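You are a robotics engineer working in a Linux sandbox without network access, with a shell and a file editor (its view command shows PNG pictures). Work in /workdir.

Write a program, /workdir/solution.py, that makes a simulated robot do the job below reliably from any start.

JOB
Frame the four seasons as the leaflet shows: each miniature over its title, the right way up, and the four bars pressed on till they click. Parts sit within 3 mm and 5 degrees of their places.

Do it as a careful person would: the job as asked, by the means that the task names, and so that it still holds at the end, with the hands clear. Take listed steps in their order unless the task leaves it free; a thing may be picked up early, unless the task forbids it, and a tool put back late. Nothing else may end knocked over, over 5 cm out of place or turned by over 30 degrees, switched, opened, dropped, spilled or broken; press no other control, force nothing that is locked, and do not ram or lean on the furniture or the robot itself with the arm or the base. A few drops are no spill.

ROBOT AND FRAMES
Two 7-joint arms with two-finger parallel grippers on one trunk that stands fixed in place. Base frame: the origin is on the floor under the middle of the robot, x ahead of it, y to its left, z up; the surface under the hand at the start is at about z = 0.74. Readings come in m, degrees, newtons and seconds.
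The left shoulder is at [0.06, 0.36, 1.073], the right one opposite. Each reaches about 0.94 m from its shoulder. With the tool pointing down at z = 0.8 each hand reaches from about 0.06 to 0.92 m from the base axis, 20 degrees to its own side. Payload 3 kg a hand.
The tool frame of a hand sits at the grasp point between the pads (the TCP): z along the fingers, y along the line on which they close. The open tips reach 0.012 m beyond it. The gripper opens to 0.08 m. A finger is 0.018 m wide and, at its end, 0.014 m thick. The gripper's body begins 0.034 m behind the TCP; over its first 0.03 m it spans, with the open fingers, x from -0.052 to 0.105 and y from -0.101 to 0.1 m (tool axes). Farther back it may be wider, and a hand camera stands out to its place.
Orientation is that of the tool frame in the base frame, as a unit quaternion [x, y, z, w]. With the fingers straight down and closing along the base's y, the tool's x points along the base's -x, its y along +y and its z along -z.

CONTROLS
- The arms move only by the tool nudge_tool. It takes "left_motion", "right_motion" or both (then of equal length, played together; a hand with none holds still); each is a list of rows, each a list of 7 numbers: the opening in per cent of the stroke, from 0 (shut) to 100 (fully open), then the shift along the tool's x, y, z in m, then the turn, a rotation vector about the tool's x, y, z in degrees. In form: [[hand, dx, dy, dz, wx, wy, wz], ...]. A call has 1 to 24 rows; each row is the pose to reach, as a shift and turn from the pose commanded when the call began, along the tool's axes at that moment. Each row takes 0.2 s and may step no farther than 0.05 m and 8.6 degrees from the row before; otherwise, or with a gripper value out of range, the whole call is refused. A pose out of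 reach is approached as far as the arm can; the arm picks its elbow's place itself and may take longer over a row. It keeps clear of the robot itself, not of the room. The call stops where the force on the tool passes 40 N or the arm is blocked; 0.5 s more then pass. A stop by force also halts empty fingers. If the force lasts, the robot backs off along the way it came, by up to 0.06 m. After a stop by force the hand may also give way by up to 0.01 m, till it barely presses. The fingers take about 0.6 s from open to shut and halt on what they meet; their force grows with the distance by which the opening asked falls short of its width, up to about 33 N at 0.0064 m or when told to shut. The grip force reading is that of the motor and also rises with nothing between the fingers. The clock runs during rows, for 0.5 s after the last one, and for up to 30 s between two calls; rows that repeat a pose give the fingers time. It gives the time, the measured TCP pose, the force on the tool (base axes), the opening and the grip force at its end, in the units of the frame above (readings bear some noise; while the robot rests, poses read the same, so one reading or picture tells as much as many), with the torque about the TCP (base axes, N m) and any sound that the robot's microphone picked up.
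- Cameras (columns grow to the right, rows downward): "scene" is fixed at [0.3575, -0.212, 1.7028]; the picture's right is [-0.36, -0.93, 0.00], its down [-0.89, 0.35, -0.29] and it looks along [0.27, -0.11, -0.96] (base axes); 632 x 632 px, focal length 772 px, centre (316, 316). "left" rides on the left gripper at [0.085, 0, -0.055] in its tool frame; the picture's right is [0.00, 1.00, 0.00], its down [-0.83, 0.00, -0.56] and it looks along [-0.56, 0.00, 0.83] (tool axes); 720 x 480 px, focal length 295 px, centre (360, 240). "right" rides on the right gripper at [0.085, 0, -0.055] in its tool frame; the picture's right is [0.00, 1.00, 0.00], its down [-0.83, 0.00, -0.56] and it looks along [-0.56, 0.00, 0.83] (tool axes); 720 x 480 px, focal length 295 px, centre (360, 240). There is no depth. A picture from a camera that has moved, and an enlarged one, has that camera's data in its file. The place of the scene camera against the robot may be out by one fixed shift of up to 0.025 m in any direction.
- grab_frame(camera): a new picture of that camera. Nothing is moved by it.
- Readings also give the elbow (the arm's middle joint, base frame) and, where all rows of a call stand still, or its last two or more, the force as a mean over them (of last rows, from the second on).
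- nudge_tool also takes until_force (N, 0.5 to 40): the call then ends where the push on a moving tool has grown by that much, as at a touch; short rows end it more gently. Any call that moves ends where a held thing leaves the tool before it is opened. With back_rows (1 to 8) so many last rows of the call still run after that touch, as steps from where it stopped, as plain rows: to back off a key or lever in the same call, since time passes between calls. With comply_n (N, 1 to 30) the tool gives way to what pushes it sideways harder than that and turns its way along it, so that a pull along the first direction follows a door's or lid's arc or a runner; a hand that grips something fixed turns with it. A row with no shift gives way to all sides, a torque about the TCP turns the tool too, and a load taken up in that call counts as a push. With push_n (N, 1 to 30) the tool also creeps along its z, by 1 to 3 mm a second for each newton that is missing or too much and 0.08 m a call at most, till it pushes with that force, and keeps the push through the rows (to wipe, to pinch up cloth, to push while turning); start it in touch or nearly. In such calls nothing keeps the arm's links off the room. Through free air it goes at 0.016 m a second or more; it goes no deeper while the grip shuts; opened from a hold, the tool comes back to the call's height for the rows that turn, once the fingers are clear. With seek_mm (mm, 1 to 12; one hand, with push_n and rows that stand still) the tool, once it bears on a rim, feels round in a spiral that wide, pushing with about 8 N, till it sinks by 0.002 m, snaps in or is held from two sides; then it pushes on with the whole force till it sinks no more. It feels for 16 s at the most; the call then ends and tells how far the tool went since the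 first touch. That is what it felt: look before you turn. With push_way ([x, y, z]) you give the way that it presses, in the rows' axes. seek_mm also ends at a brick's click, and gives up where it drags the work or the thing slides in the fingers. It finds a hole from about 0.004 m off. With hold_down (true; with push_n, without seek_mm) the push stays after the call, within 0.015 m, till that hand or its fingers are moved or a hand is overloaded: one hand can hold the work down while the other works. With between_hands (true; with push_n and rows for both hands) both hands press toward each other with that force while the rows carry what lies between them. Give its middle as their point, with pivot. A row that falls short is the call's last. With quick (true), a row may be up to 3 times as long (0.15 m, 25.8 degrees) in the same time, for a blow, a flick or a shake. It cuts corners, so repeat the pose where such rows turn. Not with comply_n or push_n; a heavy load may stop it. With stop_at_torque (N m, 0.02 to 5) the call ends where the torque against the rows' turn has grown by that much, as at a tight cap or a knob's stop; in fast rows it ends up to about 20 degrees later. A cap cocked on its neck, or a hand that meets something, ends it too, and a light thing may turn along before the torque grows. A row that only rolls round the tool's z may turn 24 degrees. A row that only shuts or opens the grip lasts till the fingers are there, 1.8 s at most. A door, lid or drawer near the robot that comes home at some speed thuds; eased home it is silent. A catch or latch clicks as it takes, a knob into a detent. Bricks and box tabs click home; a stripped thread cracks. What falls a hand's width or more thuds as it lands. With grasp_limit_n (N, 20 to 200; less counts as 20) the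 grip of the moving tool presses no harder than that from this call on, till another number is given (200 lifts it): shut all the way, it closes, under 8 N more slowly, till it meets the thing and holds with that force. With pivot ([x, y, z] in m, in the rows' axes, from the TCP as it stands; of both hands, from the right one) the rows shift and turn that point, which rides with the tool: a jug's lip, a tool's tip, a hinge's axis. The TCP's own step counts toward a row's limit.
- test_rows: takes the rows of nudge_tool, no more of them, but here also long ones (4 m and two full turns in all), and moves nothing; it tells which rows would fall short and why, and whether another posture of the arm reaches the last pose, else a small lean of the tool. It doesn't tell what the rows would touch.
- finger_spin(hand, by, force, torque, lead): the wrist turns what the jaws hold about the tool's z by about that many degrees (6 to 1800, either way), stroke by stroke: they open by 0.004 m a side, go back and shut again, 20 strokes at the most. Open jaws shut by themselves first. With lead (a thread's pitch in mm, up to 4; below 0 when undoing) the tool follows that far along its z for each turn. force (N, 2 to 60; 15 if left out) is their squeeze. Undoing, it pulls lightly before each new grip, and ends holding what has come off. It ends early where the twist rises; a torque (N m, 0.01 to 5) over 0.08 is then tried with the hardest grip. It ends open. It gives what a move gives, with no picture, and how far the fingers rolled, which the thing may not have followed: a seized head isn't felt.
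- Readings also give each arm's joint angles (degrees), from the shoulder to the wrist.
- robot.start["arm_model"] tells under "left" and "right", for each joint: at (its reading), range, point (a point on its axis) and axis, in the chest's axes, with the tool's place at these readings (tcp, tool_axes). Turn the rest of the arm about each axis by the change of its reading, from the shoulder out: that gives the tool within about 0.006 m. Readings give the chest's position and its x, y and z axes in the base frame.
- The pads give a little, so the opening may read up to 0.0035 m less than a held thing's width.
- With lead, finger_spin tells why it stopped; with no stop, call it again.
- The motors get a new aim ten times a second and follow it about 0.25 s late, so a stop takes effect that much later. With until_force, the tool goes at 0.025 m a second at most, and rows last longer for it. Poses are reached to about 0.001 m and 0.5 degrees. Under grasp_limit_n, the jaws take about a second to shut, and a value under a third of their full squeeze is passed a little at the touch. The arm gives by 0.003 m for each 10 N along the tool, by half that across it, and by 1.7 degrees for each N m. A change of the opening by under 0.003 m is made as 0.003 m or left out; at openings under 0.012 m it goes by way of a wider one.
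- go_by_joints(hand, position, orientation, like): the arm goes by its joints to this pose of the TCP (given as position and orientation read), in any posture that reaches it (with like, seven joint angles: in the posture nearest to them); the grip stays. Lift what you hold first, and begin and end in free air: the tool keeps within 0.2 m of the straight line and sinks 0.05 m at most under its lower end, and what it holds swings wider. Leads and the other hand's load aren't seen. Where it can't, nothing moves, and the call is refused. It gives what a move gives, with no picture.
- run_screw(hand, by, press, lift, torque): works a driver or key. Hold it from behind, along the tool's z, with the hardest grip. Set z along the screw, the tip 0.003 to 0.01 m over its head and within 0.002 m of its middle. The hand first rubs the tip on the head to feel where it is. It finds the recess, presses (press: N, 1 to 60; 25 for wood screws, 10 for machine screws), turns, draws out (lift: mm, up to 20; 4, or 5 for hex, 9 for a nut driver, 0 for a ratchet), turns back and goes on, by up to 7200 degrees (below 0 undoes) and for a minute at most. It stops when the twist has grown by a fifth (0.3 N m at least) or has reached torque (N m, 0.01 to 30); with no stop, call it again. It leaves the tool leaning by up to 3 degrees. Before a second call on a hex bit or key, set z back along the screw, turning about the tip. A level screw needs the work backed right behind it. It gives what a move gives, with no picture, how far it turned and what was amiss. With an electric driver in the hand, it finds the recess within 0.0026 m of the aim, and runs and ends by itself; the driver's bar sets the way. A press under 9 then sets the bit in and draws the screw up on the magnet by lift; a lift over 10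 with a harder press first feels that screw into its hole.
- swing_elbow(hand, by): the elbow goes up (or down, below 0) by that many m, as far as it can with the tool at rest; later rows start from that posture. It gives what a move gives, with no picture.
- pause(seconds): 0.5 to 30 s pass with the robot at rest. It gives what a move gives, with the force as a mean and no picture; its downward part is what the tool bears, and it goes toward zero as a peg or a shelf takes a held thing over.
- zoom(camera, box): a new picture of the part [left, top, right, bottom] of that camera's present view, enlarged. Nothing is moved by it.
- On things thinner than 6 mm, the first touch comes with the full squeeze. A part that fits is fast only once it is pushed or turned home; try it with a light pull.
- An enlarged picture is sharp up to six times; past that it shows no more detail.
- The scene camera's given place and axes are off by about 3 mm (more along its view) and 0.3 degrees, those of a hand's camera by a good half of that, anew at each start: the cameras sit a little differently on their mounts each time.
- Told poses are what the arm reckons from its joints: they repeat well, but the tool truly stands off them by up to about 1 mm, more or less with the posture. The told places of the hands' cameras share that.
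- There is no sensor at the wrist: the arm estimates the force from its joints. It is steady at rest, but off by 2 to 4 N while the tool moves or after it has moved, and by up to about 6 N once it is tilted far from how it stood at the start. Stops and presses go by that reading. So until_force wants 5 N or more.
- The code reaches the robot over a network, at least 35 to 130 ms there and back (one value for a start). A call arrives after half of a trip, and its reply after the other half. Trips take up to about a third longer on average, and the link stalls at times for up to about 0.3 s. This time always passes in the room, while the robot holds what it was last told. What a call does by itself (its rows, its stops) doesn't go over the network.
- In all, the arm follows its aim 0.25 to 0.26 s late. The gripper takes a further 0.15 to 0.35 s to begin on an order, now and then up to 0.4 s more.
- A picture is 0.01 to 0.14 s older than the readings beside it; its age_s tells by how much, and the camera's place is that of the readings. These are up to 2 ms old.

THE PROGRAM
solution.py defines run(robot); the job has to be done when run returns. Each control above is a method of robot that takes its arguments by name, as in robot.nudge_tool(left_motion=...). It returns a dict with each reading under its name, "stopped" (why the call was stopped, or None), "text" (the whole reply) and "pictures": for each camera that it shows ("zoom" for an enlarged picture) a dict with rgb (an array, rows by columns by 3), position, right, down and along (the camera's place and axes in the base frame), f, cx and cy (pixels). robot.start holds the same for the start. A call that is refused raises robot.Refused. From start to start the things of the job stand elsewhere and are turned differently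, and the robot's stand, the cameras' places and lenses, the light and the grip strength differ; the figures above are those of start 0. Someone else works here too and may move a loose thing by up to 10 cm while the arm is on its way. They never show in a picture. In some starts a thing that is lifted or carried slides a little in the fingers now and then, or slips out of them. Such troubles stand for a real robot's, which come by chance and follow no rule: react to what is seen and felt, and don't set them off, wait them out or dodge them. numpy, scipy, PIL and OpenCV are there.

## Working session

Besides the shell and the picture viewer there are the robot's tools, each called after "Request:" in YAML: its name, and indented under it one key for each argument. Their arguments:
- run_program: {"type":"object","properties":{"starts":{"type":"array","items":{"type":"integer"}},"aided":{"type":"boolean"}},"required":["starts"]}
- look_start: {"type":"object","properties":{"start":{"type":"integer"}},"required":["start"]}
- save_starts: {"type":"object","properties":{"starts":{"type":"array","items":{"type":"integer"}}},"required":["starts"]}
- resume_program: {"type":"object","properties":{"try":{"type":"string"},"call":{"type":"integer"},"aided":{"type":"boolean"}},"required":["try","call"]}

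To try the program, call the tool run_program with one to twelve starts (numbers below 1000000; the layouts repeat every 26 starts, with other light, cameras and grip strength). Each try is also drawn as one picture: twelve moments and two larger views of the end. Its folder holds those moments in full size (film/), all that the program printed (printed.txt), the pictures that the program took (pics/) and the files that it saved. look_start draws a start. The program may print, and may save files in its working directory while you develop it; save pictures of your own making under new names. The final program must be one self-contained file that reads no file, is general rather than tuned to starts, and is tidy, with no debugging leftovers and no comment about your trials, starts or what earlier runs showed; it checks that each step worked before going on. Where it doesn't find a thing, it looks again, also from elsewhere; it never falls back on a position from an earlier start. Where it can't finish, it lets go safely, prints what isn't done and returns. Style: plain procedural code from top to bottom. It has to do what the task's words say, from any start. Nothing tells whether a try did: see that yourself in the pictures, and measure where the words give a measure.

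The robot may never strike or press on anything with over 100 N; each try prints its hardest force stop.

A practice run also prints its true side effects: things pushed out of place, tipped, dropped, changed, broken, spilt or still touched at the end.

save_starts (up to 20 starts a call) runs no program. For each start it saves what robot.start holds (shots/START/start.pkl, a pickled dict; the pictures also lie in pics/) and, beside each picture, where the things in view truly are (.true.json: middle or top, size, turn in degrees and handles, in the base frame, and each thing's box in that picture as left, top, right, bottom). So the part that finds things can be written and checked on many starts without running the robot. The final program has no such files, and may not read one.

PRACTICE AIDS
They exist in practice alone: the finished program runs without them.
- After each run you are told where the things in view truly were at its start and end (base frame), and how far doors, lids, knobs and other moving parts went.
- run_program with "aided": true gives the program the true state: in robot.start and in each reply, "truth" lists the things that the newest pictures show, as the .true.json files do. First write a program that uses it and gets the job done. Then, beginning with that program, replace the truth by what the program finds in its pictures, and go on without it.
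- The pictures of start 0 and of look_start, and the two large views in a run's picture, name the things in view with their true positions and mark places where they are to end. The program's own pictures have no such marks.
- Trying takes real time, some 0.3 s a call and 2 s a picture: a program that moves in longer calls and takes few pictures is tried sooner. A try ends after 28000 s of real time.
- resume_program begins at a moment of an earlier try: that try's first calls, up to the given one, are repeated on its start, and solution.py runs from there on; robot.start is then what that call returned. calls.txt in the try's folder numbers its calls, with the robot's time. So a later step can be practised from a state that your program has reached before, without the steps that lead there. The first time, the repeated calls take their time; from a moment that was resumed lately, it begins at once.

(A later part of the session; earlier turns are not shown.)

```bash
cd /workdir/dev; cat src/p4.py
```

```text
# ---------------------------------------------------------------- choosing a grip

def make_grasp(kind, side, along=0, skew=0, pitch=0, roll=0):
    """A grip: the hand's pose in the part's frame before and after the pads have squared the part."""
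    length, width, height = SIZE[kind]
    depth = 0.009 if kind in SEASONS else 0.0095 if roll else 0.007
    middle, tool = turn(z=side) @ shift(-along, 0, height - depth / 2), DOWN @ shift(z=depth / 2 - TIP)
    span = length if side % 180 else width
    slant, tilt = np.radians(abs(skew)), np.radians(abs(roll))
    opening = span / np.cos(slant) + 0.022 * np.tan(slant) + depth * np.sin(tilt) + 0.010
    return Record(pose=middle @ turn(z=skew) @ turn(y=pitch) @ turn(x=roll) @ tool,
                  squared=middle @ turn(y=pitch) @ tool, span=span, opening=round(opening, 3),
                  cost=abs(pitch) + 2 * abs(roll) + 2 * abs(skew) + 400 * abs(along) + 0.1 * (side % 180))


def upright_grasps(kind):
    """Grips that can set the part into its seat, with its near end in the camera's view."""
    if kind in SEASONS:
        choices = itertools.product((0, 90, 180, 270), (0, -0.008, 0.008))
    else:
        choices = itertools.product((0, 180), (0.032, 0.045) if kind == "long bar" else (0, 0.015, 0.03))
    return [make_grasp(kind, *choice) for choice in choices]


def leaning_grasps(kind):
    if kind in SEASONS:
        choices = itertools.product((0, 90, 180, 270), (0, -0.01, 0.01), range(-24, 25, 6),
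                                    range(-40, 41, 8), (0, -5, 5))
    else:
        choices = itertools.product((0, 180), (0, -0.02, 0.02, -0.04, 0.04), (0,),
                                    range(-30, 31, 10), range(-33, 34, 3))
    grasps = [make_grasp(kind, *choice) for choice in choices]
    return sorted((grasp for grasp in grasps if grasp.opening < STROKE + 0.005), key=lambda grasp: grasp.cost)


def hand_room(world, hand, opening, boxes):
    """The room that the hand has at this pose and on its approach; below 0 if out of reach."""
    poses = [hand, hand @ shift(z=-APPROACH)]
    if not all(in_reach(pose) for pose in poses):
        return -1.0
    return min(room(world, pose, hand_skin(min(opening, STROKE)), boxes) for pose in poses)


def direct_grasp(world, part, pose, seat):
    """The best upright grip that works both at this pose and at the seat, if there is one."""
    others = loose_boxes(world, part)
    neighbours = seated_boxes(world) if part.kind in SEASONS else []
    rated = []
    for grasp in upright_grasps(part.kind):
        gap = hand_room(world, pose @ grasp.pose, grasp.opening, others + board_boxes(world))
        if gap > 0.002 and part.kind not in UPRIGHT:
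            hand = seat_pose(world, seat) @ grasp.pose
            gap = min(gap, hand_room(world, hand, grasp.span + 0.006, others + neighbours))
        if gap > 0.002:
            crowding = clutter_gap(world, placed(pose @ grasp.pose, hand_skin(grasp.opening)))
            rated.append((grasp.cost - 8000 * min(gap, 0.005) - 1000 * min(crowding, 0.01), grasp))
    return min(rated, key=lambda rating: rating[0])[1] if rated else None


def leeway(world, part, pose):
    """How far the part, at this pose, would lie from other things and from the leaflet and the wall."""
    points = placed(pose, underside(part.kind))
    x, y, _ = points.T
    boxes = loose_boxes(world, part) + [block(world.board, BOARD)]
    return min(y.min() - world.wall, np.maximum(world.foot - x, world.side - y).min(), x.min() - world.front + 0.03,
               clutter_gap(world, points), *(gap_to(box, points).min() for box in boxes))


def free_places(world, part):
    """Places on the bare table for the part, the nearest first."""
    places = []
    for x, y, spin in itertools.product(np.arange(world.front + 0.03, world.foot - 0.07, 0.025),
                                        np.arange(world.wall + 0.13, 0.1, 0.03), range(-180, 180, 45)):
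        pose = lying(x, y, world.table, yaw_of(part.pose) + spin)
        if leeway(world, part, pose) > 0.027 and bend(pose @ DOWN) > EASY_BEND:
            places.append((np.linalg.norm(pose[:2, 3] - part.pose[:2, 3]) + abs(spin) / 1500, pose))
    return [pose for _, pose in sorted(places, key=lambda place: place[0])]


def possible_grasps(world, part, boxes):
    """The grips that can take the part where it lies, each with its room; the best first."""
    rated = []
    for grasp in leaning_grasps(part.kind):
        if len(rated) >= 12 and grasp.cost > min(rating[0] for rating in rated) + 50:
            break
        gap = hand_room(world, part.pose @ grasp.pose, grasp.opening, boxes)
        if gap > 0.001:
            rated.append((grasp.cost - 10000 * min(gap, 0.005), gap, grasp))
    return [(gap, grasp) for _, gap, grasp in sorted(rated, key=lambda rating: rating[0])[:12]]


def detour(world, part, seat, away_from=None):
    """A grip that can take the part and a free place from which an upright grip will do, or None."""
    boxes = loose_boxes(world, part) + board_boxes(world)
    places = [place for place in free_places(world, part)
              if away_from is None or gap_to(block(place, SIZE[part.kind]), away_from[:3, 3]) > 0.10]
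    for gap, grasp in possible_grasps(world, part, boxes):
        for place in places:
            hand = place @ grasp.squared
            if bend(hand) > EASY_BEND and hand_room(world, hand, grasp.span + 0.012, boxes) > min(gap, 0.003) - 0.0005:
                if direct_grasp(world, part, place, seat):
                    return grasp, place
    return None


def next_seat(world, kind=None):
    """The first free seat (for this kind) in the leaflet's order; of two for like bars, the nearer one."""
    seats = free_seats(world, kind or SEATS[free_seats(world)[0]][0])
    return min(seats, key=lambda seat: seat_pose(world, seat)[0, 3])


def way_for(world, part, seat):
    """A grip for the part and the free place that it has to go to first (or None); None if there is no way."""
    for _ in range(0 if part.propped else 1 if part.kind in SEASONS else 2):
        grasp = direct_grasp(world, part, part.pose, seat)
        if grasp:
            return grasp, None
        if part.kind not in SEASONS:
            part.pose = part.pose @ turn(z=180)
    return detour(world, part, seat)


def next_move(world, seat):
    """The part to deal with, the grip for it (None: it cannot be taken) and where it has to go first.

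    Parts that have fallen come first, then the one for this seat, then those that are in its way.
    """
    def distance(part, pose):
        return gap_to(block(part.pose, SIZE[part.kind]), pose[:3, 3])

    fallen = [part for part in world.loose if part.propped or part.kind in UPRIGHT]
    due = sorted((part for part in world.loose if seat in free_seats(world, part.kind)),
                 key=lambda part: np.linalg.norm(part.pose[:2, 3] - world.board[:2, 3]))
    ways = []
    for part in fallen + due:
        way = way_for(world, part, next_seat(world, part.kind))
        if way and (way[1] is None or part in fallen):
            return part, *way
        ways += [(part, *way)] if way else []
    if ways:
        return ways[0]
    if not due:
        raise Trouble(f"no {SEATS[seat][0]} is in sight")
    for part in sorted(world.loose, key=lambda part: distance(part, due[0].pose)):
        if part is not due[0] and distance(part, due[0].pose) < 0.10:
            way = detour(world, part, next_seat(world, part.kind), away_from=due[0].pose)
            if way:
                return part, *way
    return due[0], None, None


def best_drag(world, part):
    """The shift that gains the part the most room, without bumping into anything on the way."""
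    def gain(slide):
        gaps = [leeway(world, part, shift(*slide * share) @ part.pose) for share in np.linspace(0, 1, 9)]
        if min(gaps) < min(gaps[0], 0.004) - 0.0005:
            return -1.0
        x, y = part.pose[:2, 3] + slide
        return min(gaps[-1], 0.03) + 0.3 * (min(world.foot - x, 0.1) + min(y - world.wall, 0.1))

    slides = [length * np.array([np.cos(way), np.sin(way)])
              for length in (0.02, 0.04, 0.07) for way in np.radians(range(0, 360, 15))]
    return shift(*max(slides, key=gain))


def dragging_hand(world, part, slide):
    """The most upright pose of the shut hand that rests on the part and has room all along the slide."""
    boxes, tips = loose_boxes(world, part) + board_boxes(world), corners(block(shift(z=TIP), (0.018, 0.028, 0)))
    top = placed(part.pose, (0, 0, SIZE[part.kind][2]))
    angles = itertools.product(yaw_of(part.pose) + np.arange(0, 360, 15), range(-56, 57, 8), range(-40, 41, 8))
    for yaw, pitch, roll in sorted(angles, key=lambda angles: np.hypot(*angles[1:])):
        hand = hand_pose([0, 0, 0, yaw, pitch, roll])
        points = placed(hand, tips)
        hand[:3, 3] = top - points[points[:, 2] < points[:, 2].min() + 0.001].mean(0)
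        if all(hand_room(world, pose, 0, boxes) > 0.003 for pose in (hand, slide @ hand)):
            return hand
    raise Trouble(f"there is no way to get at the {part.kind}")


# ---------------------------------------------------------------- taking and setting down

def measure_loose(world, part):
    """Measures the part close up; the first close look at a miniature also learns its painting."""
    view = look_at(world, block(part.pose, SIZE[part.kind]))
    pose, quality = fit_part(world, view, part, part.pose, part.propped, 0.008)
    if quality > 0.55 and part.kind in SEASONS and part.kind not in world.faces:
        boxes = loose_boxes(world, part) + seated_boxes(world)
        pose, quality = fit(view, bevel_marks(part.kind), pose, NEARLY_FLAT, boxes, 0.002)
        if quality > 0.55:
            world.faces[part.kind] = face_picture(view, softened(view, pose), pose)
    if quality < 0.55 or np.linalg.norm((pose - part.pose)[:3, 3]) > 0.01:
        raise Trouble(f"the {part.kind} is no longer where it was")
    part.pose = pose


def measure_grip(world, exact=True):
    """Finds how the held part sits in the hand by now."""
    kind = world.held.kind
    if abs(world.width - world.span) > 0.005:
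        raise Trouble(f"the {kind} is not between the fingers")
    view = look_at(world, block(world.hand @ world.grip, SIZE[kind]))
    if kind in SEASONS:
        starts = [(0, 0, z, 0, pitch, 0) for z in (0, 0.005) for pitch in (0, -10, 10)]
        frame, quality = fit_face(view, world.faces[kind], world.hand, world.grip, HELD_SQUARE, starts)
    else:
        frame, quality = None, 0
        for z, pitch in itertools.product((0, 0.004), (0, -3, 3, -6, 6)):
            if quality < 0.88:
                start = twist((0, 0, z, 0, pitch, 0))
                pose, rating = fit_bar(view, kind, world.hand, start @ world.grip, HELD_SQUARE, [], 0.002, exact)
                if rating > quality:
                    frame, quality = pose @ start, rating
    if quality < 0.7:
        raise Trouble(f"the {kind} has shifted in the fingers")
    world.grip = between(world.hand, frame) @ world.grip


def hand_for(world, pose):
    """The hand's pose that brings the held part to this pose."""
    return pose @ np.linalg.inv(world.grip)


def take_hold(world, part, grasp):
    world.handled, world.clicked = part.kind, False
    set_opening(world, grasp.opening)
    travel(world, part.pose @ grasp.pose @ shift(z=-APPROACH))
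    measure_loose(world, part)
    move(world, part.pose @ grasp.pose @ shift(z=-0.016))
    if touch(world, part.pose @ grasp.pose):
        raise Trouble(f"the fingers met something at the {part.kind}")
    set_opening(world, grasp.span + 0.001)
    set_opening(world, 0)
    if not -0.005 < world.width - grasp.span < 0.012:
        raise Trouble(f"the {part.kind} is not between the fingers")
    world.held, world.span, world.grip = part, grasp.span, np.linalg.inv(grasp.squared)


def pick(world, part, grasp):
    take_hold(world, part, grasp)
    move(world, shift(z=0.012) @ world.hand, 0.005)
    measure_grip(world, exact=False)


def drag(world, part):
    """Draws a part that cannot be taken into the open, under the shut fingertips."""
    slide = best_drag(world, part)
    hand = dragging_hand(world, part, slide)
    world.handled = part.kind
    set_opening(world, 0)
    travel(world, hand @ shift(z=-APPROACH))
    move(world, shift(z=0.008) @ hand)
    if not touch(world, shift(z=-0.008) @ hand, 6):
        raise Trouble(f"the fingers missed the {part.kind}")
    move(world, slide @ shift(z=-0.0015) @ world.hand, 0.003)
    move(world, shift(z=0.01) @ world.hand)
    move(world, world.hand @ shift(z=-APPROACH))


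def let_go(world, play):
    """Opens the fingers a little and draws the hand back along them."""
    set_opening(world, world.width + play)
    if world.held:
        world.last_seen[world.held.kind], world.held = world.hand @ world.grip, None
    move(world, world.hand @ shift(z=-APPROACH))


def set_aside(world, place):
    travel(world, hand_for(world, place @ shift(z=0.02)))
    with contextlib.suppress(Trouble):
        measure_grip(world, exact=False)
    move(world, hand_for(world, place @ shift(z=0.01)))
    touch(world, hand_for(world, place @ shift(z=-0.002)), 5)
    world.held.pose = place
    let_go(world, 0.012)


def put_down(world):
    """Sets the held part down on the nearest free place."""
    world.held.pose = world.hand @ world.grip
    boxes = loose_boxes(world, world.held) + board_boxes(world)
    for place in free_places(world, world.held):
        if hand_room(world, hand_for(world, place), world.span + 0.012, boxes) > 0.001:
            return set_aside(world, place)
    raise Trouble(f"there is no free place for the {world.held.kind}")


def take_back(world, part, middle, chuck):
    """Lets the left hand roll the bar until its stripe is on top, and takes it with the right one."""
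    for roll, kind in ((90, UPRIGHT[part.kind]), (-90, UPRIGHT[part.kind]), (0, part.kind)):
        move_left(world, chuck, 0)
        move_left(world, chuck @ turn(z=roll), 0)
        part.kind, part.pose, part.propped = kind, middle @ shift(z=-SIZE[kind][2] / 2), True
        with contextlib.suppress(Trouble):
            return take_hold(world, part, upright_grasps(kind)[0])
        set_opening(world, 0.04)
        move(world, middle @ DOWN @ shift(z=-0.06))
    raise Trouble(f"the {part.kind} could not be taken from the left hand")


def roll_upright(world):
    """Hands the held, fallen bar end first to the left hand, and gets it back upright."""
    part, (length, width, height) = world.held, SIZE[world.held.kind]
    if world.grip[0, 0] > 0:
        world.grip = world.grip @ turn(z=180)
    travel(world, hand_for(world, lying(*HANDOVER)))
    measure_grip(world, exact=False)
    middle = world.hand @ world.grip @ shift(z=height / 2)
    chuck = middle @ shift(length / 2 - 0.008) @ turn(y=90) @ DOWN
    try:
        move_left(world, chuck @ shift(z=-0.06), 0.05)
        move_left(world, chuck, 0.05, 0.008)
        move_left(world, chuck, width + 0.004)
        if abs(move_left(world, chuck, 0) - width) > 0.005:
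            raise Trouble(f"the left hand missed the {part.kind}")
        let_go(world, 0.015)
        take_back(world, part, middle, chuck)
    finally:
        move_left(world, world.left, 0.05)
        move_left(world, world.left @ shift(z=-0.06), 0.05)
        move_left(world, chuck @ shift(z=-0.08), 0.05)
        move_left(world, hand_pose(LEFT_REST), STROKE)
    measure_grip(world, exact=False)


def recover(world):
    """After a trouble: sets down what the hand still holds and draws the hand back."""
    with contextlib.suppress(Trouble, world.robot.Refused):
        set_opening(world, world.opening)
        if world.held and world.width > 0.01:
            move(world, shift(z=0.012) @ world.hand, 0.005)
            return put_down(world)
    with contextlib.suppress(Trouble, world.robot.Refused):
        set_opening(world, world.opening)
        if world.held and world.width > 0.01:
            touch(world, shift(z=world.table + TIP - world.hand[2, 3]) @ world.hand, 5)
        let_go(world, 0.01)


# ---------------------------------------------------------------- seating

def measure_board(world):
    view = look(world)
    pose, quality = fit_board(world, view, world.board, 0.004)
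    if quality < 0.55:
        raise Trouble("the backboard is no longer where it was")
    world.board = pose
    return view


def line_up(world, seat, height):
    """Hovers the held part over its seat until a fresh look shows it in line."""
    for _ in range(5):
        measure_board(world)
        measure_grip(world)
        error = seat_error(world, seat, world.hand @ world.grip) - (0, 0, height, 0, 0, 0)
        if (abs(error) < (0.002, 0.002, 0.003, 1.5, 1.5, 1)).all():
            return
        move(world, hand_for(world, seat_pose(world, seat) @ shift(z=height)), 0.003)
    raise Trouble(f"the {world.held.kind} would not line up with its seat")


def lower(world, seat, height):
    """Brings the lined-up part down till it meets something; gives the widest gap left under it."""
    def over(gap, slide, dip):
        way = np.sign(world.grip[0, 0])
        return hand_for(world, seat_pose(world, seat) @ shift(way * slide, 0, gap) @ turn(y=way * dip))

    steps = END_FIRST if world.held.kind == "short bar" else ((height - 0.002, 0, 0),)
    follow(world, [stance_of(world.hand)] + [stance_of(over(*step)) for step in steps], 0.001)
    touch(world, over(-0.005, steps[-1][1], 0), 11)
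    measure_grip(world)
    return placed(between(seat_pose(world, seat), world.hand @ world.grip), underside(world.held.kind))[:, 2].max()


def insert(world, seat):
    """Sets the held part into its window or onto its pegs and lets go of it."""
    part = world.held
    height = {"long bar": 0.015, "short bar": 0.031}.get(part.kind, 0.010)
    travel(world, hand_for(world, seat_pose(world, seat) @ shift(z=0.032)))
    for _ in range(4):
        line_up(world, seat, height)
        if lower(world, seat, height) < (0.003 if part.kind in SEASONS else 0.006):
            part.pose = seat_pose(world, seat)
            return let_go(world, 0.005)
        move(world, hand_for(world, seat_pose(world, seat) @ shift(z=height)), 0.003)
    raise Trouble(f"the {part.kind} would not go into its seat")


def hover(world, seat):
    """Brings the empty hand to where it would be after letting go of the part in this seat."""
    hands = [seat_pose(world, seat) @ grasp.pose for grasp in upright_grasps(SEATS[seat][0])]
    best = max(hands, key=lambda hand: min(hand_room(world, hand, 0.03, []), 0.01))
    travel(world, best @ shift(z=-APPROACH))


def press_home(world, seat):
    """Presses a bar that sits on its pegs with the shut fingertips, until it clicks."""
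    top = seat_pose(world, seat) @ shift(z=SIZE[SEATS[seat][0]][2])
    hand = top @ turn(z=180 * round(yaw_of(between(top, world.hand @ DOWN)) / 180)) @ DOWN @ shift(z=-TIP)
    set_opening(world, 0)
    for force, along in ((32, 0), (36, 0), (36, 0.02), (36, -0.02)):
        if not world.clicked:
            move(world, hand @ shift(along, 0, -0.007))
            send(world, [world.hand @ shift(z=0.001 * row) for row in range(1, 25)], until_force=force)
            move(world, world.hand @ shift(z=-0.007))
    move(world, hand @ shift(z=-APPROACH))
    if not world.clicked:
        raise Trouble(f"the {SEATS[seat][0]} did not click")
    world.clicked = False


def finish(world, seat, part):
    """Checks from close by that the part lies in its seat, and presses a bar home."""
    view = measure_board(world)
    home = seat_pose(world, seat)
    pose, quality = fit_part(world, view, part, home, True)
    if quality < 0.6 or not lies_in_seat(world, seat, pose):
        raise Trouble(f"the {part.kind} does not lie right in its seat")
    if part.kind in SEASONS:
        home = fit(view, top_marks(shift(), part.kind, 0.003), home, IN_SEAT, [], 0.001)[0]
    else:
        press_home(world, seat)
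    world.loose = [other for other in world.loose if other is not part]
    world.filled[seat] = between(world.board, home)


# ---------------------------------------------------------------- the job

def advance(world):
    """Seats the next part, or moves one part to where it is easier to take."""
    seat = next_seat(world)
    for part in [] if any(part.propped for part in world.loose) else world.loose:
        if part.kind == SEATS[seat][0] and lies_in_seat(world, seat, part.pose):
            hover(world, seat)
            return finish(world, seat, part)
    part, grasp, place = next_move(world, seat)
    if grasp is None:
        return drag(world, part)
    pick(world, part, grasp)
    if place is not None:
        set_aside(world, place)
    elif part.kind in UPRIGHT:
        roll_upright(world)
        put_down(world)
    else:
        insert(world, seat)
        finish(world, seat, part)


def work(world):
    """Looks and advances in turn, until all is seated or no more headway is made."""
    setbacks = 0
    for _ in range(45):
        try:
            survey(world, OVERVIEWS[setbacks // 2 % len(OVERVIEWS)], world.handled if setbacks else None)
            if len(world.filled) == len(SEATS) or setbacks > 7:
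                return
            if world.calibrated:
                advance(world)
            else:
                calibrate(world)
            setbacks = 0
        except (Trouble, world.robot.Refused) as trouble:
            print(f"Looking again: {trouble}.")
            setbacks += 1
            recover(world)


def run(robot):
    world = Record(robot=robot, arm=arm_model(robot.start), joints=np.array(robot.start["right_joint angles"]),
                   hand=pose_in(robot.start, "right"), left=pose_in(robot.start, "left"), width=STROKE, opening=STROKE,
                   held=None, span=None, grip=None, handled=None, clicked=False,
                   frame=make_view(robot.start["pictures"]["right"], []), mount=np.eye(4), calibrated=False,
                   table=TABLE_HEIGHT, wall=AREA[2], side=AREA[2], foot=AREA[1], front=AREA[0],
                   clutter=cKDTree(np.zeros((0, 2))), board=None, filled={}, loose=[], faces={}, last_seen={})
    with contextlib.suppress(Trouble):
        move_left(world, hand_pose(LEFT_REST), STROKE, 0.04)
    work(world)
    undone = [SEATS[seat][0] for seat in free_seats(world)]
    print(f"Not done: {', '.join(undone)}." if undone else "The four seasons are framed.")
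```

```bash
cd /workdir/dev; cat src/p3.py
```

```text
# ---------------------------------------------------------------- room for the hand

def hand_pose(stance):
    """The hand's pose for a stance: x, y, z, then yaw, pitch and roll from straight down."""
    pose = shift(*stance[:3])
    pose[:3, :3] = Rotation.from_euler("ZYX", stance[3:], degrees=True).as_matrix()
    return pose @ DOWN


def bearing(point):
    return np.degrees(np.arctan2(point[1] - SHOULDER[1], point[0] - SHOULDER[0]))


def stance_of(pose):
    yaw, pitch, roll = Rotation.from_matrix((pose @ DOWN)[:3, :3]).as_euler("ZYX", degrees=True)
    return np.r_[pose[:3, 3], wrapped(yaw, bearing(pose[:3, 3]) + np.mean(YAW_RANGE) - 180), pitch, roll]


def wrist_of(pose):
    axis = pose[:3, 2]
    flange = pose[:3, 3] - 0.207 * axis
    return flange + 0.088 * unit(np.cross(axis, np.cross(SHOULDER - flange, axis)))


def stretch(pose):
    return np.linalg.norm(wrist_of(pose) - SHOULDER)


def bend(pose):
    """The angle between forearm and hand; where it is small, the elbow swings about wildly."""
    way = wrist_of(pose) - SHOULDER
    length, level = np.linalg.norm(way), np.hypot(*way[:2])
    at_wrist = np.arccos(min((length ** 2 + FOREARM ** 2 - UPPER_ARM ** 2) / (2 * length * FOREARM), 1))
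    outward = np.arctan2(pose[:2, 2] @ way[:2] / level, -pose[2, 2])
    return 90 - FOREARM_KINK - np.degrees(at_wrist - np.arctan2(way[2], level) + outward)


def in_reach(pose):
    yaw = stance_of(pose)[3] - bearing(pose[:3, 3])
    return REACH[0] < stretch(pose) < REACH[1] and YAW_RANGE[0] < yaw < YAW_RANGE[1] and bend(pose) > LEAST_BEND


def skin(box, face):
    """The box's corners and a grid of points on one of its level faces (1: low z, 2: high z)."""
    pose, low, high = box
    xs, ys = (np.linspace(low[k], high[k], int((high[k] - low[k]) / 0.008) + 2) for k in (0, 1))
    return np.vstack([corners(box), placed(pose, list(itertools.product(xs, ys, [box[face][2]])))])


@functools.cache
def hand_skin(opening):
    return np.vstack([skin(box, 2) for box in hand_boxes(np.eye(4), opening)])


@functools.cache
def underside(kind):
    return skin(block(np.eye(4), SIZE[kind]), 1)


def seat_pose(world, seat):
    return world.board @ seat_on_board(seat)


def seat_error(world, seat, pose):
    """The part's pose as seen from its seat; a bar may lie either way round."""
    error = between(seat_pose(world, seat), pose)
    if SEATS[seat][0] not in SEASONS and error[0, 0] < 0:
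        error = error @ turn(z=180)
    return untwist(error)


def lies_in_seat(world, seat, pose):
    return (abs(seat_error(world, seat, pose)) < (0.0025, 0.0025, 0.0035, 3, 3, 3)).all()


def free_seats(world, kind=None):
    return [seat for seat, (wanted, *_) in enumerate(SEATS)
            if seat not in world.filled and UPRIGHT.get(kind, kind) in (None, wanted)]


def seated_boxes(world):
    return [block(seat_pose(world, seat), SIZE[SEATS[seat][0]]) for seat in world.filled]


def loose_boxes(world, apart_from=None):
    return [block(part.pose, SIZE[part.kind]) for part in world.loose if part is not apart_from]


def board_boxes(world):
    pegs = [block(world.board @ shift(x, y), (0.006, 0.006, PEG_TOP)) for x, y in PEGS]
    return [block(world.board, BOARD), block(world.board, MAT)] + pegs + seated_boxes(world)


def room(world, pose, points, boxes):
    """The least gap of points that ride on the hand from table, wall, leaflet and the boxes."""
    points = placed(pose, points)
    x, y, height = (points - (0, 0, world.table)).T
    lean = np.radians(LEAFLET_LEAN)
    gaps = [height.min(), y.min() - world.wall - 0.006, wrist_of(pose)[1] - world.wall - 0.11,
            np.maximum((world.foot - x) * np.cos(lean) + height * np.sin(lean), world.side - y).min()]
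    low = points[height < 0.065]
    return min(gaps + [gap_to(box, low).min() for box in boxes if len(low)])


def clutter_gap(world, points):
    """The least gap of the points from things that are no part of the kit."""
    aside = world.clutter.query(points[:, :2], distance_upper_bound=0.05)[0]
    return min(np.maximum(aside, points[:, 2] - world.table - CLUTTER_HEIGHT).min(), 0.05)


# ---------------------------------------------------------------- room for the elbow

def arm_model(start):
    """The right arm in the base frame: joint readings and ranges, their axes, and the hand's pose."""
    model, chest = start["arm_model"]["right"], shift(*start["chest position"])
    chest[:3, :3] = np.transpose(start["chest axes"])
    hand = shift(*model["tcp"])
    hand[:3, :3] = Rotation.from_matrix(np.transpose(model["tool_axes"])).as_matrix()
    axes = np.array(model["axis"]) @ chest[:3, :3].T
    return Record(at=np.array(model["at"]), range=np.transpose(model["range"]), hand=chest @ hand,
                  points=placed(chest, model["point"]), axes=axes / np.linalg.norm(axes, axis=1, keepdims=True))


def arm_at(arm, joints):
    """The hand's pose at these joint angles, a point on each joint's axis, and the axes."""
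    turns = Rotation.from_rotvec(arm.axes * (joints - arm.at)[:, None], degrees=True).as_matrix()
    link, points, axes = np.eye(4), [], []
    for point, axis, rotation in zip(arm.points, arm.axes, turns):
        points.append(placed(link, point))
        axes.append(link[:3, :3] @ axis)
        step = shift(*point - rotation @ point)
        step[:3, :3] = rotation
        link = link @ step
    return link @ arm.hand, np.array(points), np.array(axes)


def joints_for(arm, joints, pose, swing=0.0):
    """The joint angles that reach the pose by the least change, with the third one swung by so much."""
    for wish in (swing, 0, 0, 0):
        hand, points, axes = arm_at(arm, joints)
        slopes = np.vstack([np.cross(axes, hand[:3, 3] - points).T, axes.T])
        inverse = slopes.T @ np.linalg.inv(slopes @ slopes.T + 1e-5 * np.eye(6))
        error = np.r_[(pose - hand)[:3, 3], Rotation.from_matrix(pose[:3, :3] @ hand[:3, :3].T).as_rotvec()]
        idle = (np.eye(7) - inverse @ slopes)[2]
        change = np.degrees(inverse @ error) + idle * wish / max(idle[2], 0.1)
        joints = np.clip(joints + change * min(1, 15 / (abs(change).max() + 1e-9)), *arm.range)
    return joints


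def swing_wanted(joints):
    """How far the third joint is from where it holds the elbow a little inward of the arm's plane."""
    return -np.clip(1.5 * joints[1], 0, 35) - joints[2]


def elbow_room(world, joints):
    _, points, axes = arm_at(world.arm, joints)
    return points[3, 1] - world.wall - np.dot(ELBOW_SIZE, (abs(axes[3, 1]), np.hypot(*axes[3, ::2])))


def steady_rows(world, poses):
    """How many of the poses the arm can pass before its elbow strays or nears the wall."""
    joints = world.joints
    for count, pose in enumerate(poses):
        joints = joints_for(world.arm, joints, pose)
        if abs(swing_wanted(joints)) > 32 or elbow_room(world, joints) < 0.04:
            return count
    return len(poses)


# ---------------------------------------------------------------- moving

def pose_in(reply, hand):
    pose = shift(*reply[hand + "_position"])
    pose[:3, :3] = Rotation.from_quat(reply[hand + "_orientation"]).as_matrix()
    return pose


def rows_for(start, poses, opening):
    return [[100 * opening / STROKE, *untwist(between(start, pose)).tolist()] for pose in poses]


def send(world, poses, **options):
    """Moves the right hand through the poses and keeps track of where it is."""
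    reply = world.robot.nudge_tool(right_motion=rows_for(world.hand, poses, world.opening), **options)
    world.hand = pose_in(reply, "right") if reply["stopped"] else poses[-1]
    world.joints, world.width = np.array(reply["right_joint angles"]), reply["right_gripper_width"]
    world.clicked |= any(sound in reply["text"] for sound in ("snap", "click"))
    return reply


def tuck_elbow(world):
    """Swings the elbow back to its safe place, in short moves so that the hand stays where it is."""
    orientation = Rotation.from_matrix(world.hand[:3, :3]).as_quat().tolist()
    for _ in range(8):
        joints = world.joints
        for _ in range(3):
            joints = joints_for(world.arm, joints, world.hand, np.clip(0.8 * swing_wanted(joints), -6, 6))
        if abs(joints[2] - world.joints[2]) < 3:
            return
        try:
            reply = world.robot.go_by_joints(hand="right", position=world.hand[:3, 3].tolist(),
                                             orientation=orientation, like=joints.tolist())
        except world.robot.Refused:
            return
        world.joints = np.array(reply["right_joint angles"])
        if reply["stopped"]:
            world.hand = pose_in(reply, "right")
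            raise Trouble(f"the elbow was stopped: {reply['stopped']}")


def shares(change, step):
    """How much of a shift and turn is made by each row, easing in and out."""
    count = max(np.linalg.norm(change[:3]) / step, np.linalg.norm(change[3:]) / 6.8)
    speeds = np.r_[0.5, np.ones(int(count)), 0.5]
    return np.cumsum(speeds) / speeds.sum() if count > 0.005 else []


def sweep(stances, step):
    """Poses along straight legs between the stances."""
    return [hand_pose(start + (end - start) * share)
            for start, end in zip(stances, stances[1:]) for share in shares(end - start, step)]


def follow(world, stances, step, free_height=np.inf):
    """Moves through the stances and comes to rest; nothing is meant to be touched on the way.

    The elbow drifts as the hand moves. Above the free height it is tucked back whenever need be.
    """
    poses = sweep(stances, step) + [hand_pose(stances[-1])] * 3
    while poses:
        rows = poses[:24]
        if world.hand[2, 3] > free_height and steady_rows(world, rows) < len(rows):
            tuck_elbow(world)
        steady = steady_rows(world, rows)
        stops = [count + 1 for count, pose in enumerate(rows) if pose[2, 3] > free_height]
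        if stops and steady < len(rows):
            rows = rows[:max([stops[0]] + [count for count in stops if count <= steady])]
        reply, poses = send(world, rows), poses[len(rows):]
        if reply["stopped"]:
            raise Trouble(f"a move was stopped: {reply['stopped']}")
    if np.linalg.norm(reply["right_position"] - stances[-1][:3]) > 0.008:
        world.hand = pose_in(reply, "right")
        raise Trouble("the hand fell short of its place")


def move(world, goal, step=0.01):
    follow(world, [stance_of(world.hand), stance_of(goal)], step)


def touch(world, goal, force=7):
    """Goes slowly straight to the goal or until the hand meets something; tells whether it did."""
    poses = sweep([stance_of(world.hand), stance_of(goal)], 0.002)[-22:]
    return bool(send(world, poses + [goal] * 2, until_force=force)["stopped"])


def set_opening(world, opening):
    world.opening = min(opening, STROKE)
    send(world, [world.hand] * 4)


def legs(start, end, height):
    """Ways between two stances, no lower than the height: straight, or turning the hand at some spot."""
    first, last = (np.r_[stance[:2], max(stance[2], height), stance[3:]] for stance in (start, end))
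    yield [first, last]
    for lean, spot in itertools.product((1, 0), (first[:2], last[:2], (first[:2] + last[:2]) / 2, *TURNING_SPOTS)):
        yaws = np.clip([first[3], last[3]], *(bearing(spot) + np.array(YAW_RANGE)))
        yield [first, *(np.r_[spot, s[2], yaw, lean * s[4:]] for s, yaw in zip((first, last), yaws)), last]


def travel(world, goal):
    """Takes the hand, and what it holds, to the goal by the lowest route that keeps clear."""
    start, end = stance_of(world.hand), stance_of(goal)
    points, boxes = hand_skin(world.width), loose_boxes(world, world.held)
    if world.board is not None:
        boxes += board_boxes(world)
    heights = (0.10, 0.16)
    if world.held:
        points = np.vstack([points, placed(world.grip, underside(world.held.kind))])
        heights = (0.042, 0.052, 0.07, 0.10)
    drop = max(pose[2, 3] - placed(pose, points)[:, 2].min() for pose in (world.hand, goal))
    least_bend = min(EASY_BEND, bend(world.hand), bend(goal)) - 3
    routes = []
    for height, leg in ((height, leg) for height in heights for leg in legs(start, end, world.table + drop + height)):
        poses = sweep(leg, 0.02) + [hand_pose(leg[-1])]
        gaps = np.array([min(room(world, pose, points, boxes), clutter_gap(world, placed(pose, points)))
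                         for pose in poses])
        cost = (40 * np.maximum(0.011 - gaps, 0).sum() + 100 * max(max(map(stretch, poses)) - REACH[1], 0)
                + 0.03 * max(least_bend - min(map(bend, poses)), 0))
        routes.append((cost + 3 * height + 0.001 * len(poses), leg, height))
        if cost == 0:
            break
    _, leg, height = min(routes, key=lambda route: route[0])
    follow(world, [start, *leg, end], 0.025 if world.held else 0.04, world.table + drop + height - 0.002)


def move_left(world, goal, opening, step=0.03):
    """Moves the left hand straight to the goal; gives its opening there."""
    change = untwist(between(world.left, goal))
    poses = [world.left @ twist(change * share) for share in shares(change, step)] + [goal] * 4
    while poses:
        rows, poses = poses[:24], poses[24:]
        reply = world.robot.nudge_tool(left_motion=rows_for(world.left, rows, opening))
        world.left = pose_in(reply, "left") if reply["stopped"] else rows[-1]
        if reply["stopped"]:
            raise Trouble(f"the left hand was stopped: {reply['stopped']}")
    return reply["left_gripper_width"]


# ---------------------------------------------------------------- looking

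def look(world, box=None):
    """A picture from the right hand, with the corrected pose of its camera."""
    if box is None:
        picture = world.robot.grab_frame(camera="right")["pictures"]["right"]
    else:
        picture = world.robot.zoom(camera="right", box=[int(value) for value in box])["pictures"]["zoom"]
    view = make_view(picture, [])
    world.hand = view.told @ np.linalg.inv(LENS)
    view.screen, view.camera = hand_boxes(world.hand, world.width), view.told @ world.mount
    return view


def look_at(world, box):
    """An enlarged picture of the box."""
    pixels = project(world.frame, world.hand @ LENS @ world.mount, corners(box))
    size = np.array(world.frame.rgb.shape[1::-1])
    low = np.clip(pixels.min(0) - 25, 0, size - (180, 120))
    return look(world, [*low, *np.clip(pixels.max(0) + 25, low + (180, 120), size)])


def go_to_see(world, target, distance, yaw, pitch):
    """Brings the target into the clear part of the picture; tells whether the hand could go there."""
    pose = hand_pose([0, 0, 0, yaw, pitch, 0])
    pose[:3, 3] = target - pose[:3, :3] @ (LENS[:3, 3] + distance * CLEAR_SIGHT)
    possible = in_reach(pose) and bend(pose) > EASY_BEND and room(world, pose, hand_skin(STROKE), []) > 0.01
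    if possible:
        travel(world, pose)
    return possible


def fit_part(world, view, part, guess, propped, reach=0.004):
    """The part's pose near the guess, and the quality of the fit."""
    if part.kind in SEASONS:
        return fit_face(view, world.faces.get(part.kind, part.face), guess, np.eye(4),
                        PROPPED_MINIATURE if propped else LYING_FLAT)
    boxes = [] if propped else loose_boxes(world, part) + seated_boxes(world)
    return fit_bar(view, part.kind, guess, np.eye(4), PROPPED_BAR if propped else LYING_FLAT, boxes, reach)


def fit_board(world, view, guess, reach):
    boxes = seated_boxes(world) + loose_boxes(world, world.held)
    if world.held:
        boxes.append(block(world.hand @ world.grip, SIZE[world.held.kind] + (0.004, 0.002, 0)))
    boxes = [(pose, low, high - (0, 0, 0.0015)) for pose, low, high in boxes]
    return fit(view, board_marks(world.filled), guess, (0.01, 0.01, 0.002, 0.2, 0.2, 3), boxes, reach)


def find_board(world, view):
    plan = plan_view(view, view.camera, AREA, world.table + MAT[2], 0.003)
    score, middle, yaw = best_matches(plan, {"board": board_pattern(0.003, world.filled)}, 4, plan.seen)["board"]
    world.board = lying(*middle[:2], world.table, yaw)
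    pose, quality = fit_board(world, view, world.board, 0.008)
    if score < 0.55 or quality < 0.6:
        raise Trouble("the backboard is not in sight")
    world.board = lying(*pose[:2, 3], world.table, yaw_of(pose))


def within_limits(world, plan, margin=0.0):
    """The cells of the plan that are seen and lie clear of the leaflet and the wall."""
    x, y = plan.points[..., 0], plan.points[..., 1]
    return plan.seen & (np.maximum(world.foot - x, world.side - y) > margin) & (y > world.wall + margin)


def missing(world, kind):
    """How many parts of this kind are neither seated nor known to lie loose."""
    seats = free_seats(world, kind)
    return len(seats) and len(seats) - sum(free_seats(world, part.kind) == seats for part in world.loose)


def check_bars(world, view):
    """Strikes off bars that no longer show in their seats."""
    for seat in list(world.filled):
        if SEATS[seat][0] not in SEASONS and lacks_stripe(view, SEATS[seat][0], seat_pose(world, seat)):
            del world.filled[seat]


def check_windows(world, view):
    """Strikes off miniatures that no longer show in their windows, and takes up those that newly do."""
    for seat, kind in enumerate(SEASONS):
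        face = skin(block(seat_pose(world, seat), SIZE[kind]), 2)
        if kind in world.faces and hidden(view.camera[:3, 3], face, loose_boxes(world)).mean() < 0.1:
            pose, quality = fit_face(view, world.faces[kind], seat_pose(world, seat), np.eye(4), LYING_FLAT)
            if quality < 0.6 or not lies_in_seat(world, seat, pose):
                world.filled.pop(seat, None)
            elif seat not in world.filled:
                yield Record(kind=kind, pose=pose, face=None, sure=True, propped=False)


def seek_miniature(world, view, kind):
    """Searches round the place where a miniature was last seen; it may have fallen onto something."""
    steps = sorted(itertools.product(np.arange(-2, 3) * 0.06, repeat=2), key=np.linalg.norm)
    for step in steps:
        point = np.r_[world.last_seen[kind][:2, 3] + step, world.table + 0.012]
        if in_picture(view, project(view, view.camera, point)):
            pose, quality = seek_face(view, world.faces[kind], point)
            if quality > 0.75 and -0.02 < pose[2, 3] - world.table < 0.06:
                yield Record(kind=kind, pose=pose, face=None, sure=False, propped=True)
                return


def sight_miniatures(world, view):
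    """The miniatures that are not yet seated; only those that lie flat on the table are sure."""
    patterns = {kind: miniature_pattern(kind, 0.0025) for kind in SEASONS if missing(world, kind)}
    plan = plan_view(view, view.camera, AREA, world.table + SIZE[SEASONS[0]][2], 0.0025)
    for kind, (score, middle, yaw) in best_matches(plan, patterns, 8, within_limits(world, plan)).items():
        guess = lying(*middle[:2], world.table, yaw)
        if kind in world.faces:
            pose, quality = fit_face(view, world.faces[kind], guess, np.eye(4), LYING_FLAT)
            sure = quality > 0.75 and gap_to(block(world.board, BOARD), pose[:3, 3]) > 0.02
        else:
            pose, quality = fit(view, part_marks(kind), guess, LYING_FLAT, [], 0.004)
            sure = score > 0.7 and quality > 0.3
        if sure:
            pose = lying(*pose[:2, 3], world.table, yaw_of(pose))
            yield Record(kind=kind, pose=pose, face=face_picture(view, view.rgb, pose), sure=True, propped=False)
        elif kind in world.faces:
            yield from seek_miniature(world, view, kind)


def sight_bars(world, view):
    """The stripes that may belong to loose bars, as if these lay flat on the table."""
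    plan = plan_view(view, view.camera, AREA, world.table + SIZE["long bar"][2], 0.001)
    seated = [block(seat_pose(world, seat) @ shift(z=SIZE[SEATS[seat][0]][2]), SIZE[SEATS[seat][0]] * (1, 0.5, 0.01))
              for seat in world.filled if SEATS[seat][0] not in SEASONS]
    for middle, yaw, length in find_stripes(plan, within_limits(world, plan, 0.008)):
        for kind in ("long bar", "short bar"):
            if -0.013 < length - SIZE[kind][0] < 0.025 and not hidden(view.camera[:3, 3], middle[None], seated)[0]:
                guess = lying(*middle[:2], world.table, yaw)
                pose, quality = fit_bar(view, kind, guess, np.eye(4), LYING_FLAT, [], 0.002)
                sure = quality > 0.6 and gap_to(block(world.board, BOARD), placed(guess, underside(kind))).min() > 0
                pose = lying(*pose[:2, 3], world.table, yaw_of(pose)) if sure else guess
                yield Record(kind=kind, pose=pose, sure=sure, propped=False)


def sight_fallen_bars(world, view):
    """A brown strip that may be a missing bar on its side, as if this lay flat on the table."""
    patterns = {kind: strip_pattern(kind, 0.002) for kind in UPRIGHT if missing(world, kind)}
    if not patterns:
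        return
    plan = plan_view(view, view.camera, AREA, world.table + SIZE["fallen long bar"][2], 0.002)
    brown = within_limits(world, plan)
    brightness, warmth, greenness = (plan.tones[brown] - np.median(plan.tones[brown], axis=0)).T
    known = hidden(view.camera[:3, 3], plan.points[brown], seated_boxes(world) + loose_boxes(world), 0.001)
    brown[brown] = (brightness < 0) & (warmth > 0.2) & (greenness < 0.04) & ~known
    plan.tones = np.float32(brown)
    kind, (score, middle, yaw) = max(best_matches(plan, patterns, 2, brown).items(), key=lambda match: match[1][0])
    if score > 0.5:
        guess = lying(*middle[:2], world.table, yaw)
        pose, quality = fit_bar(view, kind, guess, np.eye(4), LYING_FLAT, [], 0.004)
        yield Record(kind=kind, pose=pose if quality > 0.6 else guess, sure=False, propped=False)


def stripe_ends(kind, pose):
    length, _, height = SIZE[kind]
    return placed(pose, [(-length / 2, 0, height), (length / 2, 0, height)])


def bar_between(kind, first, last):
    """The pose of a bar whose stripe runs through the two points."""
    x, y, z = last - first
    return (shift(*(first + last) / 2) @ turn(z=np.degrees(np.arctan2(y, x)))
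            @ turn(y=-np.degrees(np.arctan2(z, np.hypot(x, y)))) @ shift(z=-SIZE[kind][2]))


def sight_plane(part, eye):
    """The downward normal of the plane through the eye and the bar's stripe."""
    normal = unit(np.cross(*stripe_ends(part.kind, part.pose) - eye))
    return normal if normal[2] < 0 else -normal


def triangulate(world, view, part, eye):
    """A bar's pose from where its stripe was seen from the eye and is seen in this view; with its quality."""
    ends, near, normal = stripe_ends(part.kind, part.pose), view.camera[:3, 3], sight_plane(part, eye)
    guesses = [bar_between(part.kind, *ends + (eye - ends) * np.array(lifts)[:, None] / (eye - ends)[:, 2:])
               for lifts in itertools.product(np.arange(0, 0.045, 0.01), repeat=2)]
    pose, _ = max((fit_part(world, view, part, guess, True) for guess in guesses), key=lambda result: result[1])
    rays = stripe_ends(part.kind, pose) - near
    pose = bar_between(part.kind, *near + rays * ((eye - near) @ normal / (rays @ normal))[:, None])
    return fit_bar(view, part.kind, pose, np.eye(4), TRIANGULATED, [], 0.001)


def inspect(world, part, eye):
    """Looks closely at a part, seen before from the eye, that may lie on something; tells whether it is there."""
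    if part.kind in SEASONS:
        way, slant, distance, good = -part.pose[:3, 2], 30, 0.15, 0.75
    else:
        way, slant, distance, good = unit(unit(part.pose[:3, 3] - eye) + 0.6 * sight_plane(part, eye)), 0, 0.2, 0.55
    angles = itertools.product(yaw_of(part.pose) + np.arange(0, 360, 45), (15, 0, -15, -30))
    angles = sorted(angles, key=lambda pair: abs(
        angle_between(way, hand_pose([0, 0, 0, *pair, 0])[:3, :3] @ CLEAR_SIGHT) - slant) + abs(pair[1]) / 5)
    if any(go_to_see(world, part.pose[:3, 3] + (0, 0, 0.025), distance, *pair) for pair in angles[:14]):
        view = look(world)
        pose, quality = (fit_part(world, view, part, part.pose, True) if part.kind in SEASONS
                         else triangulate(world, view, part, eye))
        heights = placed(pose, underside(part.kind))[:, 2] - world.table
        if quality > good and -0.008 < heights.min() < 0.045:
            raised = heights.max() > 0.007
            if raised or not part.sure:
                part.pose = pose if raised else lying(*pose[:2, 3], world.table, yaw_of(pose))
            part.propped = raised and not any(lies_in_seat(world, seat, pose) for seat in free_seats(world, part.kind))
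            return True
    return part.sure


def survey(world, overview, suspect=None):
    """Finds the board, the loose parts, the limits of the table and what else stands on it.

    Doubtful parts, and those of the suspect kind, get a second look from close by.
    """
    set_opening(world, STROKE)
    travel(world, hand_pose(overview))
    view = look(world, OVERVIEW_BOX)
    world.loose = []
    find_board(world, view)
    check_bars(world, view)
    plan = plan_view(view, view.camera, AREA, world.table, 0.002)
    world.wall, world.side, world.foot, world.front, bare = find_limits(plan, world.board)
    for sight in (sight_bars, sight_fallen_bars, sight_fallen_bars, check_windows, sight_miniatures):
        for part in sorted(sight(world, view), key=lambda part: not part.sure):
            if missing(world, part.kind):
                if part.sure and part.kind != suspect or inspect(world, part, view.camera[:3, 3]):
                    world.loose.append(part)
                    world.last_seen[part.kind] = part.pose
    points = plan.points[~bare & within_limits(world, plan, 0.01)]
    points = points[points[:, 0] > world.front + 0.01]
    known = hidden(view.camera[:3, 3], points, board_boxes(world) + loose_boxes(world), 0.008)
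    world.clutter = cKDTree(points[~known, :2])


def calibrate(world):
    """Finds how the camera truly sits on the hand, and the table's height, from views of the board."""
    views, edges, boxes = [], [], loose_boxes(world)
    for yaw, pitch in CALIBRATION_VIEWS:
        if go_to_see(world, world.board[:3, 3], 0.27, bearing(world.board[:3, 3]) + yaw, pitch):
            view = look_at(world, block(world.board, BOARD))
            seen, quality = fit(view, board_marks({}), world.board, (0.01, 0.01, 0.01, 1, 1, 2),
                                boxes, 0.008)
            if quality > 0.7:
                views.append(view)
                edges.append(find_edges(view, board_marks({}), seen, boxes, 0.0007))
    if len(views) < 4:
        raise Trouble("too few good views of the backboard")

    def errors(values):
        mount, board, *wobbles = map(twist, values.reshape(-1, 6))
        return np.concatenate([misses(view, view.told @ mount @ wobble, world.board @ board, found)
                               for view, wobble, found in zip(views, wobbles, edges)])

    spread = np.ravel([(0.003, 0.003, 0.005, 0.2, 0.2, 0.2), (0.01, 0.01, 0.001, 0.01, 0.01, 2)]
                      + [(0.0003, 0.0003, 0.0003, 0.04, 0.04, 0.04)] * len(views))
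    values = np.zeros(len(spread))
    for tolerance in (30, 3):
        values = adjust(errors, values, spread, np.concatenate([trust_in(found) for found in edges]), tolerance)
    if np.quantile(abs(errors(values)), 0.85) > 2.5:
        raise Trouble("the views of the backboard do not agree")
    world.mount, world.table = twist(values[:6]), world.table + values[8]
    world.calibrated = True
```

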